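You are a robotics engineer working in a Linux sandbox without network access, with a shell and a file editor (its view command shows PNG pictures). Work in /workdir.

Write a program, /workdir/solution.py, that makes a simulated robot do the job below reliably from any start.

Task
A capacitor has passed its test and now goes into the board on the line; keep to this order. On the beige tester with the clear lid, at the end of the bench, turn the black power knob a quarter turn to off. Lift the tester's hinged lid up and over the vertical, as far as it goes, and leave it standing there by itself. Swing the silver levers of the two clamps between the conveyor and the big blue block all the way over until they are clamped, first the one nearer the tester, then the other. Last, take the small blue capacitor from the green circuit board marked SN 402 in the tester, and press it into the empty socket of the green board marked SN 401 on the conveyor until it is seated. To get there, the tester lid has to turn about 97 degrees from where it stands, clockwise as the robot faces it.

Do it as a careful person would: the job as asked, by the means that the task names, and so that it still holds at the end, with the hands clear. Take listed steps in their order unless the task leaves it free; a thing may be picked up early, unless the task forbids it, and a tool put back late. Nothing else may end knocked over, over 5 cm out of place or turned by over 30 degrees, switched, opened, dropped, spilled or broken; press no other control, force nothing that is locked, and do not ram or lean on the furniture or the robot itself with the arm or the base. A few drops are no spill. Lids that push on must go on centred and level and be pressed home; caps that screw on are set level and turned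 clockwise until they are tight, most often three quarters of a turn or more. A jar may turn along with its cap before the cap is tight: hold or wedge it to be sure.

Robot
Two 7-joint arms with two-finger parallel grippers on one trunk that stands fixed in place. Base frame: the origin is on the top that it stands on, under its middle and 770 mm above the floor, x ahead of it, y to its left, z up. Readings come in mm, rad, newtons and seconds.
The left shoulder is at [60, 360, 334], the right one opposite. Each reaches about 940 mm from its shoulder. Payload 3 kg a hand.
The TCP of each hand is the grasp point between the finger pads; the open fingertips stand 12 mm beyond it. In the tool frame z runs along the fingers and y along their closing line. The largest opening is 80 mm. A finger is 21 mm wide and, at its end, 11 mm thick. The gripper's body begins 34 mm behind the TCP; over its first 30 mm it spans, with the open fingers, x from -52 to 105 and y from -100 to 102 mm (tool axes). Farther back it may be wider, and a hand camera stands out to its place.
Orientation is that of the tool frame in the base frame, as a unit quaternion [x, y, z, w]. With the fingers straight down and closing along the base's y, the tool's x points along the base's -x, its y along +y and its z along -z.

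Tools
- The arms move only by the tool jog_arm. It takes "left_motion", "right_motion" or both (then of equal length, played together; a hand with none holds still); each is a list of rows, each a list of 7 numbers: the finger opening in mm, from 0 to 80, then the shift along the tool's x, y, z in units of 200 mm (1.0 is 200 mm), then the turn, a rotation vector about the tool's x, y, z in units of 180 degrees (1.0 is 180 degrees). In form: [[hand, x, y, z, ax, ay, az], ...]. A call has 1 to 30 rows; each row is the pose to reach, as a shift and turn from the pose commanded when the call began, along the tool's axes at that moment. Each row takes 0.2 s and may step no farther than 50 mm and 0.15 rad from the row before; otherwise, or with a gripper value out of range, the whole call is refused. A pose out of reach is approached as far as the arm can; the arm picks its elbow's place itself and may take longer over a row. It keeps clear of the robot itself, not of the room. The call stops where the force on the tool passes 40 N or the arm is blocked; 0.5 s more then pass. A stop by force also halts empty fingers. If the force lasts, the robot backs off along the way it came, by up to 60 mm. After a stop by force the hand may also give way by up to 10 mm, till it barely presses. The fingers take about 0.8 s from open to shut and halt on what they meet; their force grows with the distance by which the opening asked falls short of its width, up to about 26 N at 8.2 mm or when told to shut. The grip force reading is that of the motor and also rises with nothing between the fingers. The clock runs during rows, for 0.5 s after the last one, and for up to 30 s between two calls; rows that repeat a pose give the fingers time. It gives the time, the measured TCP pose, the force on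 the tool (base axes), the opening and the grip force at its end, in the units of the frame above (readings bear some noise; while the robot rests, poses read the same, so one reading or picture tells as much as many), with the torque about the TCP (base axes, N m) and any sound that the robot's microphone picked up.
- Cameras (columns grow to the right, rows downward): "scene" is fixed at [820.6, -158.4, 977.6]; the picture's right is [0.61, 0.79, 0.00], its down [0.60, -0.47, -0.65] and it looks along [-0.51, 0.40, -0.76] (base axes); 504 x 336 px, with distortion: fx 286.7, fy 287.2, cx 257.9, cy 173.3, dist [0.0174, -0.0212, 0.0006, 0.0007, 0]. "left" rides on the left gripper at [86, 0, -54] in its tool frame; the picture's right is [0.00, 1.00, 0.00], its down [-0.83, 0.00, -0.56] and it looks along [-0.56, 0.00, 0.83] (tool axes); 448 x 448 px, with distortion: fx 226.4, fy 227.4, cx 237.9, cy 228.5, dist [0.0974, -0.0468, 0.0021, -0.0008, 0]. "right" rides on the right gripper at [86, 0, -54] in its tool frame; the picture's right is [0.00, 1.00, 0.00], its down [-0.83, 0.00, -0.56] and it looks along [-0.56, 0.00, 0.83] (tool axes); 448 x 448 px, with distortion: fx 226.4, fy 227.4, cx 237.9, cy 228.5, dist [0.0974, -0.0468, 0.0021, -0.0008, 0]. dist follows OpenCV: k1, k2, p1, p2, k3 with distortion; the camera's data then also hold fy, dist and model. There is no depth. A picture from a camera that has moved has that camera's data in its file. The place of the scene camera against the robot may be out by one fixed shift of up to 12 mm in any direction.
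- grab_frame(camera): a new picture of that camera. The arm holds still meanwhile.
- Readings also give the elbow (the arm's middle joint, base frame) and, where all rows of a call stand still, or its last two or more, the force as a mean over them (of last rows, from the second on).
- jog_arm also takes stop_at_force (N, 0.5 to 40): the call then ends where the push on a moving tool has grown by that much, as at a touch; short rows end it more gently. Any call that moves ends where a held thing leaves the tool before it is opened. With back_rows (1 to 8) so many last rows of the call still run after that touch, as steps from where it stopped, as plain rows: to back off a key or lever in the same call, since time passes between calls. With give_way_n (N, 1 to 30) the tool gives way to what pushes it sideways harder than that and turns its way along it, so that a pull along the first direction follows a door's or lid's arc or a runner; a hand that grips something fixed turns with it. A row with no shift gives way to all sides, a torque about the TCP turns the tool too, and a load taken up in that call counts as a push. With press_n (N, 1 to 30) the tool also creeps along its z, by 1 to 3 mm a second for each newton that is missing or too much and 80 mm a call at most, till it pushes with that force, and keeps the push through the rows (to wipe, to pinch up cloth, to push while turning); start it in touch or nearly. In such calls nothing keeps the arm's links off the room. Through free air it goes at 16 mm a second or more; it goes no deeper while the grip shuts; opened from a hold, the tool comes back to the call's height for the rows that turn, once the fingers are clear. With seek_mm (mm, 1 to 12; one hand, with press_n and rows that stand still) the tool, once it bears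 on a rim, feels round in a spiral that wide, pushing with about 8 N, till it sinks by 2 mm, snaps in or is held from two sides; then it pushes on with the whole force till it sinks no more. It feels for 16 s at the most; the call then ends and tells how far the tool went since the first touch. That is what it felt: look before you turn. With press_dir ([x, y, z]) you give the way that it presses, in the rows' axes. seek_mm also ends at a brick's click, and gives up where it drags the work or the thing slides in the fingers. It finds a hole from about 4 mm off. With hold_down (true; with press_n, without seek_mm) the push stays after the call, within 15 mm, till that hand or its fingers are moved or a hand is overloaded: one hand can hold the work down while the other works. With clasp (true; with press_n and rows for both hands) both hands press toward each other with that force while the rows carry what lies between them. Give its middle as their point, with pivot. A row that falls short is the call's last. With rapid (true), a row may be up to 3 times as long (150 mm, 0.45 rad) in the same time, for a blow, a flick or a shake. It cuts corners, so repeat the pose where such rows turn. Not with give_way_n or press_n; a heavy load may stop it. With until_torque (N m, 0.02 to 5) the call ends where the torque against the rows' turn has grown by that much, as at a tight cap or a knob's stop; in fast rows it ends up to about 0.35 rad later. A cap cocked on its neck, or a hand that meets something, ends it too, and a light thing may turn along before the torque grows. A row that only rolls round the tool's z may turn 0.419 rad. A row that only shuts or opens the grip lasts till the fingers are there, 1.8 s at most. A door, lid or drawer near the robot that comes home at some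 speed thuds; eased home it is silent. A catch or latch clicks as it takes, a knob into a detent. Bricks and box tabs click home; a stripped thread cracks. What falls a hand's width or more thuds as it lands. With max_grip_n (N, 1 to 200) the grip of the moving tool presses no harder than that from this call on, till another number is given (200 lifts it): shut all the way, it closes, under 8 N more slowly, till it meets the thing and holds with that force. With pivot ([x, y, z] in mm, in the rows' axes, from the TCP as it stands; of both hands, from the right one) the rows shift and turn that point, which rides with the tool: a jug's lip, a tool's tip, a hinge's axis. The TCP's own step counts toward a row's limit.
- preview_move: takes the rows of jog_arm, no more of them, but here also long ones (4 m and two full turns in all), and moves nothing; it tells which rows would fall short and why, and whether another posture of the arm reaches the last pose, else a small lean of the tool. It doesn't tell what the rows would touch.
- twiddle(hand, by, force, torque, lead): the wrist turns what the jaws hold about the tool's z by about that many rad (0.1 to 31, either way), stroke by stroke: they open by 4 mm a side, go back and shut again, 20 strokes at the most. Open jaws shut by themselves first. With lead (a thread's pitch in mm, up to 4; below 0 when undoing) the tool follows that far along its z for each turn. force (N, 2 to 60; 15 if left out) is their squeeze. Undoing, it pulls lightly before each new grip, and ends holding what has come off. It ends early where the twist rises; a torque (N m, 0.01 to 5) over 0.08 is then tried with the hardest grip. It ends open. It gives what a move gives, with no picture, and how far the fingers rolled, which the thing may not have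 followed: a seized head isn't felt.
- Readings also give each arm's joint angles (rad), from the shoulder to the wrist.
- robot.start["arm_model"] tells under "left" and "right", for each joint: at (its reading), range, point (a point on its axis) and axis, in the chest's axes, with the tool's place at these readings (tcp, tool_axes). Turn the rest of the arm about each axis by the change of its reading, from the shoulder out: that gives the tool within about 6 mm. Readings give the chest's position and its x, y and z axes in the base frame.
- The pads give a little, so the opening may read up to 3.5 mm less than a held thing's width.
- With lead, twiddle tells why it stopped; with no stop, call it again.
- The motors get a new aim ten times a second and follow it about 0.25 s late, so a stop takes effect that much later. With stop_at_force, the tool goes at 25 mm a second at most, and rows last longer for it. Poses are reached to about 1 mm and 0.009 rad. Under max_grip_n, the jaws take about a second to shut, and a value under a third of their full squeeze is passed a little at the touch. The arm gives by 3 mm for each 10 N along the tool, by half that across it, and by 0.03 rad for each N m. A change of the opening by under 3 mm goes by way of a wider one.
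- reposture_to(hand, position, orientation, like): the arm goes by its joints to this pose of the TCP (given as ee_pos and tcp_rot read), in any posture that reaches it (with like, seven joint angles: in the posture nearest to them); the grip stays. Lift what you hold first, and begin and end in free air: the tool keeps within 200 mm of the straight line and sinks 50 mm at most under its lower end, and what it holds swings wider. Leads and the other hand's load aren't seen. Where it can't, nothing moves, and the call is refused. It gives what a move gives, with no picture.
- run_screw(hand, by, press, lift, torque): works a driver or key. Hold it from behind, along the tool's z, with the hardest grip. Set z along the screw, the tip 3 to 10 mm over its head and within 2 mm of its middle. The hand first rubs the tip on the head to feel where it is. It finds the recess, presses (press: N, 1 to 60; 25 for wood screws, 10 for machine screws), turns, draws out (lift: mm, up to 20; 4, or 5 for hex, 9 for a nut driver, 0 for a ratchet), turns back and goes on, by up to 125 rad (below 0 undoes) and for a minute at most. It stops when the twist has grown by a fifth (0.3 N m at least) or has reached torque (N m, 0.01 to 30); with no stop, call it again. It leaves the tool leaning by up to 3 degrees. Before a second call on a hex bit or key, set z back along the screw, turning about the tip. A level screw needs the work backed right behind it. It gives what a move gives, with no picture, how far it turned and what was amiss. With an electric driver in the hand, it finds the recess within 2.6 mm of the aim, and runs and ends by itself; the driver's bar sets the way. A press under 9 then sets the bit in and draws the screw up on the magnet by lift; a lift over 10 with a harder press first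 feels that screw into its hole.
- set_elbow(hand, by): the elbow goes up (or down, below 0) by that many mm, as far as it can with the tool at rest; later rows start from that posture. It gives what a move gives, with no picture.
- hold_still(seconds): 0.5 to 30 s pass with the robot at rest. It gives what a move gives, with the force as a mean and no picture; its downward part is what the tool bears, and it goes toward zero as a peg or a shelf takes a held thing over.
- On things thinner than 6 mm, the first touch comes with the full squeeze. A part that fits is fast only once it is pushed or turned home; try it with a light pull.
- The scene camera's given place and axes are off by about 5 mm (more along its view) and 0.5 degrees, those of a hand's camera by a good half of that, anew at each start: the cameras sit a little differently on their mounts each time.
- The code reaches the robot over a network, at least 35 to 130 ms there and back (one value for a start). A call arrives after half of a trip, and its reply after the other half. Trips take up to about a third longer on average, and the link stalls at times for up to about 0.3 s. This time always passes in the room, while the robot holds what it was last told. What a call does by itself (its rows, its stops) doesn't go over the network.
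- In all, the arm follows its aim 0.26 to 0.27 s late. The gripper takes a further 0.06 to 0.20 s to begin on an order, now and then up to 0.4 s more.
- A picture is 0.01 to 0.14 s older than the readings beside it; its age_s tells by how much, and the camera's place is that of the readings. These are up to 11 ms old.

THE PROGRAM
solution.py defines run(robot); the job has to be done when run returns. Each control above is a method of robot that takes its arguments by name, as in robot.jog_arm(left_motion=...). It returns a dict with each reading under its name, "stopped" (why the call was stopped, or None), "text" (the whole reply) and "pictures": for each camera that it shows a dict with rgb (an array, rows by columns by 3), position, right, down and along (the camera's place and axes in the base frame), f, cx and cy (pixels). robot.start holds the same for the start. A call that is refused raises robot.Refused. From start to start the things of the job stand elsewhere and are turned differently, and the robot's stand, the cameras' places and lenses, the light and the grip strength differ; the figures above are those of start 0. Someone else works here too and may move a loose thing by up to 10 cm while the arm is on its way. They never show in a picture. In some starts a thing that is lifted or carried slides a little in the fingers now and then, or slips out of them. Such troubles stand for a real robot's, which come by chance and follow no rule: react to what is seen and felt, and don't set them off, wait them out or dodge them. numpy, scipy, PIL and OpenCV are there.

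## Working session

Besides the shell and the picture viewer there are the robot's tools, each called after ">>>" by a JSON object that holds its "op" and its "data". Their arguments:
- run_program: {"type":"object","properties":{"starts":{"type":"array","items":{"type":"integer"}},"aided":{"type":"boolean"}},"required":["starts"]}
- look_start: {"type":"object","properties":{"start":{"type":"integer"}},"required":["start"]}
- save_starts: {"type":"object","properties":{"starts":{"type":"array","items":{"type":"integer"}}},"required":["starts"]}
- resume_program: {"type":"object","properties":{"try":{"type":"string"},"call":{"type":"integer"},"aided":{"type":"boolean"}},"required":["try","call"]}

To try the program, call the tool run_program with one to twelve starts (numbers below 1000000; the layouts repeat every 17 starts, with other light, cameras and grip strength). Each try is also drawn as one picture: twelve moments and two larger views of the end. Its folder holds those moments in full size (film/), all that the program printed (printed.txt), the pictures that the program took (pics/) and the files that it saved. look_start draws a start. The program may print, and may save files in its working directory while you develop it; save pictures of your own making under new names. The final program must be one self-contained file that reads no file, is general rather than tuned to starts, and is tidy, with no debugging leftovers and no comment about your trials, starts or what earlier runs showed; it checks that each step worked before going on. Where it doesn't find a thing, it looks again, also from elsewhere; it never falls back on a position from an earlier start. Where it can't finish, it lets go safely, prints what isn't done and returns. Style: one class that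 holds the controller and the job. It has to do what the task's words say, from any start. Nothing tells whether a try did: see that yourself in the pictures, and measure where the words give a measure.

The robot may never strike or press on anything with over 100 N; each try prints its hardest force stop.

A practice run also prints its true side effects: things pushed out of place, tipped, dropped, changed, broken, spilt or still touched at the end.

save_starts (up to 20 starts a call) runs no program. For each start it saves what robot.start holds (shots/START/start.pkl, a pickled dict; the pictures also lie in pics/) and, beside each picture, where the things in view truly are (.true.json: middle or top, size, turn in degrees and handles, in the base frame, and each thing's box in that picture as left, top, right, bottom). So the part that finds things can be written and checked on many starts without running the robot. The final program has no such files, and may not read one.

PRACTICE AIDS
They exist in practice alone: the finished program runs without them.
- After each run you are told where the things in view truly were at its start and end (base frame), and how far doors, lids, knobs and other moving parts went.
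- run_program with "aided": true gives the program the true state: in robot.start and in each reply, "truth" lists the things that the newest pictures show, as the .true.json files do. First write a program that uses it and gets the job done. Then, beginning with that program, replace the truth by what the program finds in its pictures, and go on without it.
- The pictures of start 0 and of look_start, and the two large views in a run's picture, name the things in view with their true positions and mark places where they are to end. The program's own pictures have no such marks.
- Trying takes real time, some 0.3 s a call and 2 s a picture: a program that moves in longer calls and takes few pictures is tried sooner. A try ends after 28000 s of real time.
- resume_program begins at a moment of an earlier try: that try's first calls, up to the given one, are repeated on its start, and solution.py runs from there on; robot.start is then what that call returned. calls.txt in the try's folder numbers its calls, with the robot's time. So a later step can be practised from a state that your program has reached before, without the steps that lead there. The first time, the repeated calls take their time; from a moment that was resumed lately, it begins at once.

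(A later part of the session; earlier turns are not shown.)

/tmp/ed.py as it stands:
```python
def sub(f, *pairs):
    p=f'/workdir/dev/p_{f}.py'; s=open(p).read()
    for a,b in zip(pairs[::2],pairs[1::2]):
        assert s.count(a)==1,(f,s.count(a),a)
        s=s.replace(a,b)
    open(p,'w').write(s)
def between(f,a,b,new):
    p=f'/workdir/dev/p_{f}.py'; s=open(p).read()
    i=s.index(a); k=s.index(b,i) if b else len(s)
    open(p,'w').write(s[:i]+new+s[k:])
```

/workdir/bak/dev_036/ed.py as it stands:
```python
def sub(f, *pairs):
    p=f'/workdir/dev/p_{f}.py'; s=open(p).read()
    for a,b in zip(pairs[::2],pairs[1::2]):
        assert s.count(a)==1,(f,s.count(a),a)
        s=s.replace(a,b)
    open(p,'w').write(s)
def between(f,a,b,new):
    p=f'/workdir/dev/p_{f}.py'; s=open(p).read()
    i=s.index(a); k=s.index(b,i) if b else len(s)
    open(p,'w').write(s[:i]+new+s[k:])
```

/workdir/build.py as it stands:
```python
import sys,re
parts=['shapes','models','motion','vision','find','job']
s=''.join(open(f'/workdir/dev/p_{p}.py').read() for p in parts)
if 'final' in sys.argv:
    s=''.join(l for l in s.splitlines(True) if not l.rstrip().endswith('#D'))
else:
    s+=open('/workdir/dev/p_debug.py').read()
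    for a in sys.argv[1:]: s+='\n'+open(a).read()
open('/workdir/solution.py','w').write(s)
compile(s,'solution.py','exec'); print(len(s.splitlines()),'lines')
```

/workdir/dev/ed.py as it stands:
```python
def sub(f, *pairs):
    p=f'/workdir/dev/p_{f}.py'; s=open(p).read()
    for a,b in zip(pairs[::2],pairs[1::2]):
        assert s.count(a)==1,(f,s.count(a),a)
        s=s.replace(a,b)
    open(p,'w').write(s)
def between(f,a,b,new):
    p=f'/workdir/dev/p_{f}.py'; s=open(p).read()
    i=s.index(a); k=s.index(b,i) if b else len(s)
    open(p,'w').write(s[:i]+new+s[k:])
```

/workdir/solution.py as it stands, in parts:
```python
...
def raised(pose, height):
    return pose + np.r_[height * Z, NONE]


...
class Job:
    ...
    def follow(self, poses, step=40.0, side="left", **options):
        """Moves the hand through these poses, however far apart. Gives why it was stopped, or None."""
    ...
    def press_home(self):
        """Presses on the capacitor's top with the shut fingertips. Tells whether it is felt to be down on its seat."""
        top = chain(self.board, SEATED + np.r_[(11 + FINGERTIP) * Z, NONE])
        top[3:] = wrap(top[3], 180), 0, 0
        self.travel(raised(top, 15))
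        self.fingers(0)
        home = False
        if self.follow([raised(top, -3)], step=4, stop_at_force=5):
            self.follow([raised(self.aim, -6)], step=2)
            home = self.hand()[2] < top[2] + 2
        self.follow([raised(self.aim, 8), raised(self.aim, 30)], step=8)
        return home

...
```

View /workdir/v/s.png

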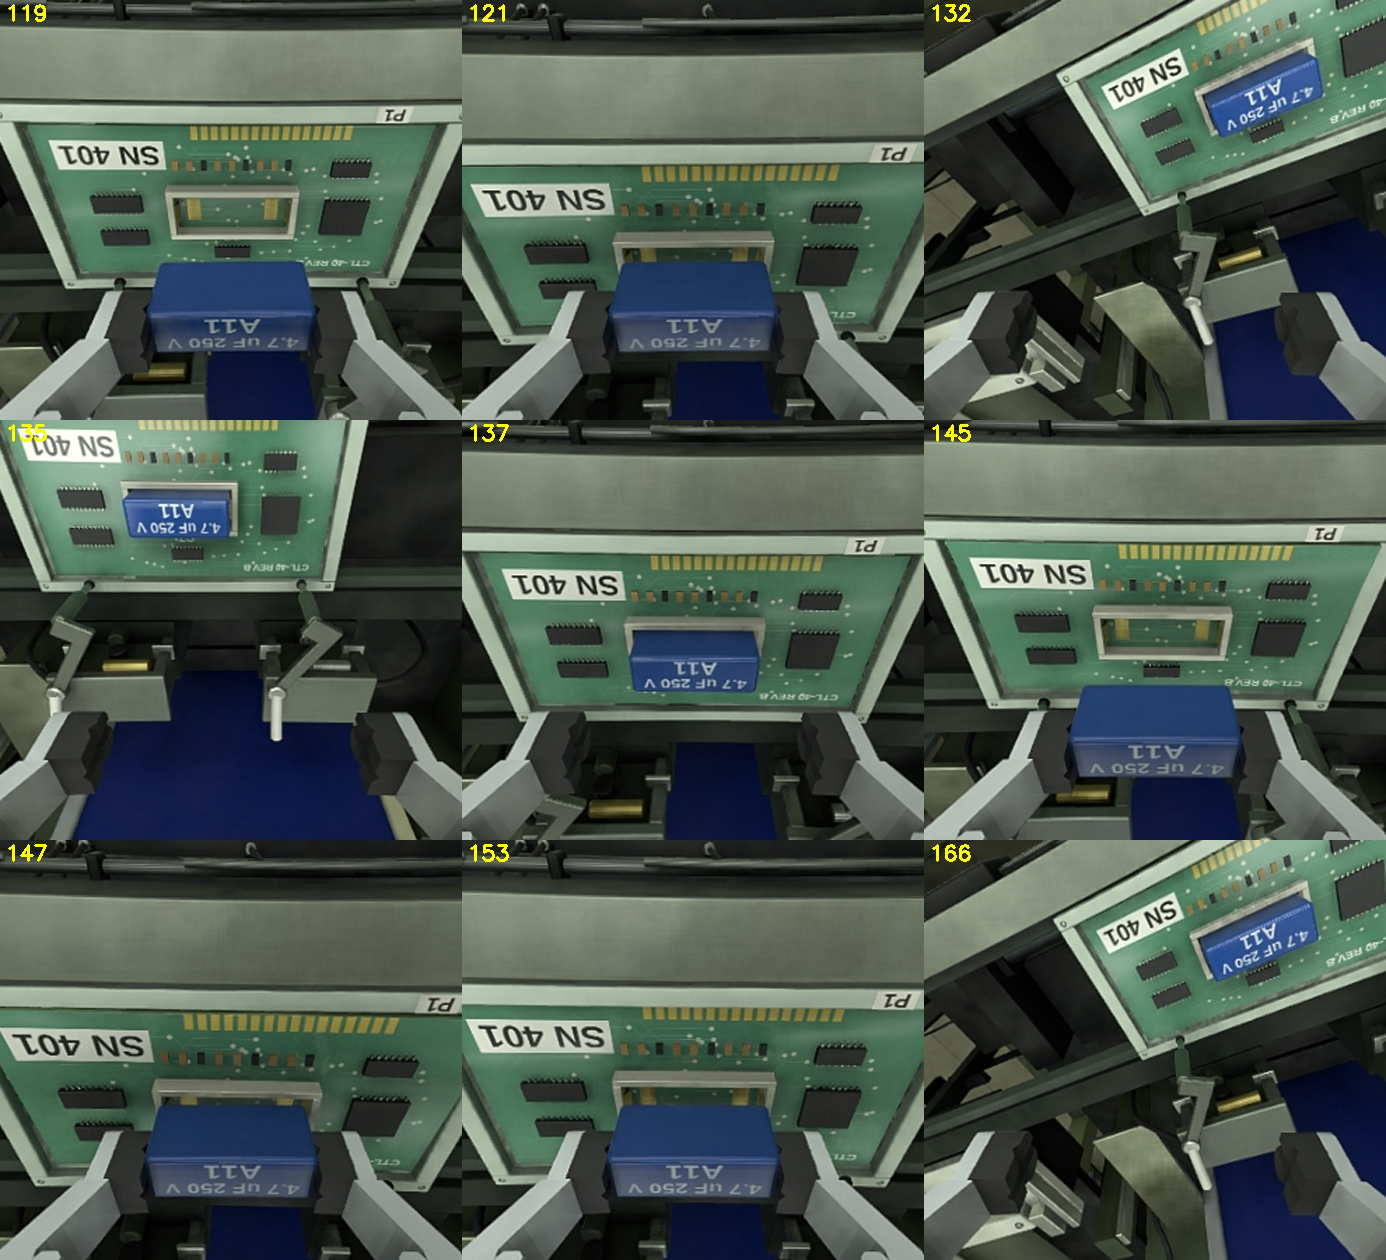

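```bash
cd /workdir && python3 build.py
```

```text
995 lines
```

>>> {"op": "run_program", "data": {"starts": [2047]}}

```text
start 2047: the program ran to its end; ended at 223 s after 112 calls; force stops 0; side effects: none; picture: runs/039_start2047/film.png
truly, at the start (base frame, mm): tester power switch middle [-5.0, 800.0, 70.0], turned to 90.0 degrees (shut 0.0, open 90.0); tester lid middle [150.0, 710.0, 94.0], turned to -0.0 degrees (shut 0.0, open 100.0); left swing clamp middle [614.0, 151.0, 199.0], turned to 0.0 degrees (shut 0.0, open 58.0); right swing clamp middle [614.0, 23.0, 198.0], turned to 0.0 degrees (shut 0.0, open 58.0); blue capacitor middle [23.0, 710.0, 73.0], turned -90.0 degrees; board SN 401 socket top [524.0, 74.0, 157.0], turned -90.0 degrees; circuit board middle [524.0, 74.0, 159.0], turned -90.0 degrees; board carrier middle [524.0, 74.0, 156.0], turned -90.0 degrees; circuit board middle [23.0, 710.0, 64.0], turned -90.0 degrees; test button middle [-2.0, 615.0, 65.0], slid to -0.0 (shut 0.0, open 3.0); board tester plug middle [288.0, 980.0, 95.0], turned -90.0 degrees; board tester cord middle [157.0, 936.0, 10.0]
truly, at the end (base frame, mm): tester power switch middle [-5.0, 800.0, 70.0], turned to 0.0 degrees (shut 0.0, open 90.0); tester lid middle [276.0, 710.0, 152.0], turned to 100.0 degrees (shut 0.0, open 100.0); left swing clamp middle [594.0, 137.0, 199.0], turned to 58.0 degrees (shut 0.0, open 58.0); right swing clamp middle [594.0, 9.0, 198.0], turned to 58.0 degrees (shut 0.0, open 58.0); blue capacitor middle [523.0, 73.0, 168.0], turned -90.0 degrees; board SN 401 socket top [524.0, 73.0, 157.0], turned -90.0 degrees; left clamp piston middle [568.0, 142.0, 169.0], slid to 1.6 (shut 0.0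, open 4.0); left socket contact middle [524.0, 100.0, 159.0], slid to 0.5 (shut 0.0, open 2.0); circuit board middle [524.0, 73.0, 159.0], turned -90.0 degrees; right clamp piston middle [568.0, 15.0, 169.0], slid to 1.6 (shut 0.0, open 4.0); board carrier middle [524.0, 73.0, 156.0], turned -90.0 degrees; board carrier middle [524.0, -426.0, 156.0], turned -90.0 degrees; small pin header middle [625.0, -358.0, 165.0], turned -115.0 degrees; small pin header middle [628.0, -382.0, 165.0], turned -68.0 degrees; small pin header middle [631.0, -406.0, 165.0], turned -71.0 degrees; small pin header middle [625.0, -430.0, 165.0], turned -74.0 degrees
truly, parts that move: tester power switch turns from 0 (shut) to 90 (open) degrees: 90 at the start, -0 to 90 on the way, 0 at the end; tester lid turns from 0 (shut) to 100 (open) degrees: -0 at the start, -0 to 100 on the way, 100 at the end; left swing clamp turns from 0 (shut) to 58 (open) degrees: 0 at the start, 0 to 58 on the way, 58 at the end; right swing clamp turns from 0 (shut) to 58 (open) degrees: 0 at the start, 0 to 58 on the way, 58 at the end; test button slides from 0 (shut) to 3 (open) mm: -0 at the start, -0 to -0 on the way, -0 at the end; lamp switch turns from 0 (shut) to 90 (open) degrees: 0 at the start, 0 to 0 on the way, 0 at the end; left clamp piston slides from 0 (shut) to 4 (open) mm: -0 at the start, -0 to 1.6 on the way, 1.6 at the end; left socket contact slides from 0 (shut) to 2 (open) mm: -0 at the start, -0 to 0.5 on the way, 0.5 at the end
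The job is done.
```

```bash
cd /workdir && grep "^BOARD" runs/039_start2047/log.txt; sed -n '/^print/,$p' runs/039_start2047/log.txt | sed -E 's/ J \[.*//; s/; the commanded.*//' | cut -c1-230 | tail -32; echo; for r in runs/036_* runs/028_*; do echo -n "${r: -7} z=$(grep '^BOARD' $r/log.txt | awk '{print $4}') "; grep "stop_at_force': 5" $r/log.txt | sed -E 's/.* e (\[[^]]*\]) F (\[[^]]*\]).*(stopped in row [0-9]+).*/\1 \2 \3/' | cut -c1-100; done
```

```text
BOARD [523.64  73.38 156.79  -0.03  -0.03   0.09] [ 0.81 -1.26 -3.74 -0.07 -0.09  0.15] 0.93
  t=188.2 l 1 [272.8 491.4 319.5   0.1   0.   -0.1] e [ 0.2 -0.1 -0.5 -0.1  0.  -0.1] F [0.2, 0.5, 0.2] T [-0.05, 0.01, 0.04] g 48.7 33.8 REPOSTURE  
  t=190.8 l 1 [272.3 228.3 319.8  -0.    0.    0.1] e [-0.3 -0.2 -0.2  0.   0.   0.1] F [0.6, 0.1, 0.1] T [0.0, -0.01, 0.01] g 48.7 33.6 REPOSTURE  
  t=193.3 l 1 [524.   73.5 320.2  -0.    0.    0.1] e [0.4 0.2 0.2 0.  0.  0. ] F [-0.5, 0.2, -0.3] T [-0.02, 0.01, 0.02] g 48.7 33.9 REPOSTURE  
  t=195.3 l 7 [523.6  72.2 218.7  -0.    0.    0.1] e [-0.  -1.1  0.4  0.   0.   0. ] F [-0.6, -0.1, -0.2] T [0.03, 0.02, -0.01] g 48.7 34.0   
shot 21
board 0.82 [523.63  73.18 156.79  -0.1   -0.03   0.09]
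held 0.82 [  1.54  -0.13 -11.43   0.37   0.43  -0.29]
held 0.83 [  1.54  -0.13 -11.43   0.44   0.42  -0.23]
  t=199.7 l 5 [521.2  72.8 190.6  -0.6  -0.6   0.3] e [-0.8 -0.4 -0.6 -0.  -0.1  0. ] F [-0.6, 0.1, -1.1] T [0.01, 0.0, -0.05] g 48.7 34.0   
shot 22
board 0.74 [523.79  73.29 156.79  -0.08  -0.03   0.09]
held 0.95 [  1.88  -0.09 -11.62  -0.     0.64  -0.72]
  t=201.6 l 3 [521.7  73.6 188.   -0.1  -0.9   0.7] e [-0.1  0.4 -0.4 -0.  -0.2 -0.1] F [-0.1, 0.4, 0.0] T [0.02, 0.01, 0.0] g 48.7 33.9   
  t=203.3 l 6 [521.9  73.3 179.5  -0.1  -0.9   0.6] e [ 0.1  0.1  3.1 -0.  -0.2 -0.2] F [0.8, -0.5, 0.5] T [-0.05, 0.03, 0.0] g 48.7 34.1 {'stop_at_force': 7} stopped in row 5 (left hand): the force on the tool changed by as much 
depth 0.12
  t=204.5 l 1 [521.9  73.2 179.5  -0.1  -0.9   0.6] e [ 0.  -0.1  0.   0.   0.   0. ] F [0.2, 0.1, -0.4] T [0.03, 0.02, 0.02] g 65.7 0.2   
  t=205.9 l 4 [521.8  73.3 209.2  -0.1  -0.6   0.9] e [ 0.4  0.3 -0.3  0.   0.3  0.3] F [0.0, 0.1, -0.1] T [0.01, 0.0, 0.0] g 65.7 0.1   
offset [-0. -0. -0. -0.  0.  0.]
  t=207.6 l 5 [523.5  73.5 204.8  -0.1   0.    0.1] e [-0.3  0.3 -1.  -0.   0.   0.1] F [-0.3, 0.7, 0.1] T [-0.01, 0.02, 0.0] g 65.7 0.0   
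  t=209.2 l 1 [523.5  73.5 204.8  -0.1   0.    0.1] e [-0.2  0.2 -0.7 -0.   0.   0.1] F [-0.2, -0.2, 0.1] T [0.0, -0.03, 0.0] g 0.2 26.4   
  t=211.2 l 7 [523.9  73.3 190.8  -0.1   0.    0.1] e [ 0.1  0.1  3.  -0.   0.   0.1] F [1.0, 0.7, 0.5] T [0.0, 0.0, -0.01] g 0.2 26.9 {'stop_at_force': 5} stopped in row 7 (left hand): the force on the tool changed by as much as 
  t=212.8 l 5 [524.9  72.7 190.5  -0.1  -0.1   0. ] e [ 1.  -0.6  5.7 -0.  -0.1 -0.1] F [-2.8, 2.4, 12.3] T [0.02, 0.12, 0.0] g 0.2 26.4   
top -0.29
  t=214.7 l 6 [524.2  73.1 215.1  -0.1   0.    0.1] e [ 0.3 -0.2  0.3  0.   0.   0. ] F [0.1, 1.2, 0.6] T [-0.02, 0.01, 0.02] g 0.2 26.5   
  t=217.1 l 9 [538.8  12.8 270.5 -25.    0.    0.1] e [-0.9  0.9  0.4  0.1  0.   0.1] F [-0.7, 0.5, 0.4] T [-0.02, 0.02, 0.02] g 79.9 0.1   
shot 23
  t=219.6 l 8 [563.2  99.1 274.1  -0.2  -0.1   0. ] e [-0.5 -0.1 -1.1 -0.1 -0.1  0. ] F [0.3, 0.2, 0.2] T [-0.04, 0.04, 0.02] g 79.9 0.0   
shot 24
CAPACITOR 0.98 [523.07  72.73 167.2   -0.65   0.    -1.96] [521.26  72.79 176.43   0.28   0.     0.  ]
offset [-0.71 -0.55 -0.59 -0.57  0.02 -2.05]
  t=220.8 l 1 [563.2  99.  274.1  -0.2  -0.1   0. ] e [-0.3 -0.2 -0.6 -0.1 -0.1  0. ] F [0.4, -0.1, 0.3] T [-0.03, 0.02, 0.01] g 79.9 0.1   
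  t=222.6 l 6 [563.3  98.5 335.2  -0.2  -0.2   0. ] e [-0.2 -0.7  0.5 -0.1 -0.2  0. ] F [0.7, 0.1, -0.5] T [-0.03, -0.05, 0.02] g 79.9 0.1   

start51 z=156.79 [ 0.  -0.3  2.9  0.   0.1 -0.2] [-0.4, -0.3, 1.0] stopped in row 6
start52 z=156.75 [-0.6 -0.3  2.9 -0.  -0.1 -0.1] [0.3, 0.2, 0.4] stopped in row 6
start53 z=156.55 [-0.6  0.5  3.3  0.2  0.1 -0.1] [-0.7, 0.1, 0.5] stopped in row 7
start54 z=156.3 [ 0.1 -0.2  3.5 -0.2  0.   0.1] [0.3, 0.0, 1.7] stopped in row 6
start55 z=157.08 [ 0.7 -0.3  2.6 -0.  -0.2  0.2] [-0.3, 0.2, 1.5] stopped in row 6
start56 z=156.98 [ 0.3 -0.6  2.6 -0.2 -0.2  0. ] [0.2, -0.3, -0.3] stopped in row 7
start57 z=156.55 [ 0.2 -0.8  3.1 -0.2 -0.1  0. ] [-0.6, -0.3, 0.4] stopped in row 6
start58 z=157.39 [-0.5  0.2  2.3  0.2  0.1  0. ] [-0.1, -0.1, 1.1] stopped in row 7
start59 z=156.61 [-0.  -0.6  3.   0.3  0.1 -0.1] [-0.7, 0.0, 0.8] stopped in row 7
start60 z=156.91 [ 0.2 -0.7  2.7 -0.1  0.3  0.1] [0.0, 0.5, 1.9] stopped in row 6
start61 z=156.56 [-0.4 -0.5  3.2 -0.4  0.1 -0. ] [-0.1, -0.6, 0.8] stopped in row 7
start63 z=156.57 [ 0.5 -0.5  3.2 -0.1  0.1  0. ] [0.2, 0.7, 0.4] stopped in row 6
start41 z=156.7 [-0.2 -0.3  3.1  0.1  0.  -0.1] [-0.6, 0.1, 1.5] stopped in row 6
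start42 z=156.27 [-0.4 -0.4  3.4  0.1  0.3  0. ] [0.5, 0.5, 0.5] stopped in row 6
start43 z=157.21 [ 0.1  0.1  2.7  0.2  0.2 -0.3] [-0.1, 1.3, 0.5] stopped in row 7
start44 z=156.68 [ 1.2 -0.7  3.1 -0.1  0.3 -0.1] [0.5, 0.0, 0.0] stopped in row 6
start45 z=156.91 [ 0.3  0.1  2.8 -0.1 -0.1 -0.1] [0.0, 0.3, 0.9] stopped in row 7
start46 z=156.62 [-0.   0.1  3.4 -0.  -0.1 -0.3] [-0.3, -0.2, 0.6] stopped in row 6
start47 z=156.34 [ 0.4  0.4  3.4  0.1 -0.3  0. ] [0.2, -0.2, 0.3] stopped in row 6
start48 z=156.46 [-0.5 -0.5  3.3 -0.3  0.2  0.1] [-0.7, 0.0, 0.5] stopped in row 6
start49 z=156.45 [-0.2 -0.4  3.3  0.2  0.2  0.3] [-0.5, -0.8, 0.5] stopped in row 6
start50 z=156.51 [-0.4  0.4  3.1 -0.1 -0.2  0. ] [-0.7, 0.9, 1.3] stopped in row 6
```

```bash
cd /workdir && cat > dev/x_tmp.py <<'E'

def run(robot):
    s = robot.start
    print(s["stopped"], s["left_ee_pos"], s["left_force"], s["left_finger_gap"])
E
python3 build.py dev/x_tmp.py
```

```text
1000 lines
```

>>> {"op": "resume_program", "data": {"try": "038_start2047", "call": 104}}

```text
start 2047: the program ran to its end; ended at 209 s after 0 calls; force stops 0; side effects: cap is still touched; picture: runs/040_start2047/film.png
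truly, at the start (base frame, mm): tester power switch middle [-5.0, 800.0, 70.0], turned to 90.0 degrees (shut 0.0, open 90.0); tester lid middle [150.0, 710.0, 94.0], turned to -0.0 degrees (shut 0.0, open 100.0); left swing clamp middle [614.0, 151.0, 199.0], turned to 0.0 degrees (shut 0.0, open 58.0); right swing clamp middle [614.0, 23.0, 198.0], turned to 0.0 degrees (shut 0.0, open 58.0); blue capacitor middle [23.0, 710.0, 73.0], turned -90.0 degrees; board SN 401 socket top [524.0, 74.0, 157.0], turned -90.0 degrees; circuit board middle [524.0, 74.0, 159.0], turned -90.0 degrees; board carrier middle [524.0, 74.0, 156.0], turned -90.0 degrees; circuit board middle [23.0, 710.0, 64.0], turned -90.0 degrees; test button middle [-2.0, 615.0, 65.0], slid to -0.0 (shut 0.0, open 3.0); board tester plug middle [288.0, 980.0, 95.0], turned -90.0 degrees; board tester cord middle [157.0, 936.0, 10.0]
truly, at the end (base frame, mm): tester power switch middle [-5.0, 800.0, 70.0], turned to 0.0 degrees (shut 0.0, open 90.0); tester lid middle [276.0, 710.0, 152.0], turned to 100.0 degrees (shut 0.0, open 100.0); left swing clamp middle [594.0, 137.0, 199.0], turned to 58.0 degrees (shut 0.0, open 58.0); right swing clamp middle [594.0, 9.0, 198.0], turned to 58.0 degrees (shut 0.0, open 58.0); blue capacitor middle [524.0, 74.0, 168.0], turned -90.0 degrees; board SN 401 socket top [524.0, 74.0, 157.0], turned -90.0 degrees; circuit board middle [524.0, 74.0, 159.0], turned -90.0 degrees; board carrier middle [524.0, 73.0, 156.0], turned -90.0 degrees; board carrier middle [524.0, -426.0, 156.0], turned -90.0 degrees; small pin header middle [625.0, -358.0, 165.0], turned -115.0 degrees; small pin header middle [628.0, -382.0, 165.0], turned -68.0 degrees; small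 pin header middle [631.0, -406.0, 165.0], turned -71.0 degrees; small pin header middle [625.0, -430.0, 165.0], turned -74.0 degrees; small pin header middle [654.0, -362.0, 165.0], turned -77.0 degrees; small pin header middle [651.0, -410.0, 165.0], turned -83.0 degrees; small pin header middle [657.0, -386.0, 165.0], turned -80.0 degrees
truly, parts that move: tester power switch turns from 0 (shut) to 90 (open) degrees: 90 at the start, -0 to 90 on the way, 0 at the end; tester lid turns from 0 (shut) to 100 (open) degrees: -0 at the start, -0 to 100 on the way, 100 at the end; left swing clamp turns from 0 (shut) to 58 (open) degrees: 0 at the start, 0 to 58 on the way, 58 at the end; right swing clamp turns from 0 (shut) to 58 (open) degrees: 0 at the start, 0 to 58 on the way, 58 at the end; test button slides from 0 (shut) to 3 (open) mm: -0 at the start, -0 to -0 on the way, -0 at the end; lamp switch turns from 0 (shut) to 90 (open) degrees: 0 at the start, 0 to 0 on the way, 0 at the end
stopped in row 7 (left hand): the force on the tool changed by as much as was asked; the commanded pose now lies on the row's line, as far along as the tool got [523.5, 73.4, 190.7] [0.8, -0.3, 0.5] 0.2
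```

```bash
cd /workdir && cat > /tmp/e.py <<'E'
exec(open('/workdir/dev/ed.py').read())
sub('job', "if self.follow([raised(top, -3)], step=4, stop_at_force=5):", "if self.follow([raised(top, -6)], step=3, stop_at_force=5):")
E
python3 /tmp/e.py; python3 build.py final; cp solution.py bak/solution_final_b.py; diff bak/solution_final_a.py solution.py
```

```text
948 lines
900c900
<         if self.follow([raised(top, -3)], step=4, stop_at_force=5):
---
>         if self.follow([raised(top, -6)], step=3, stop_at_force=5):
```

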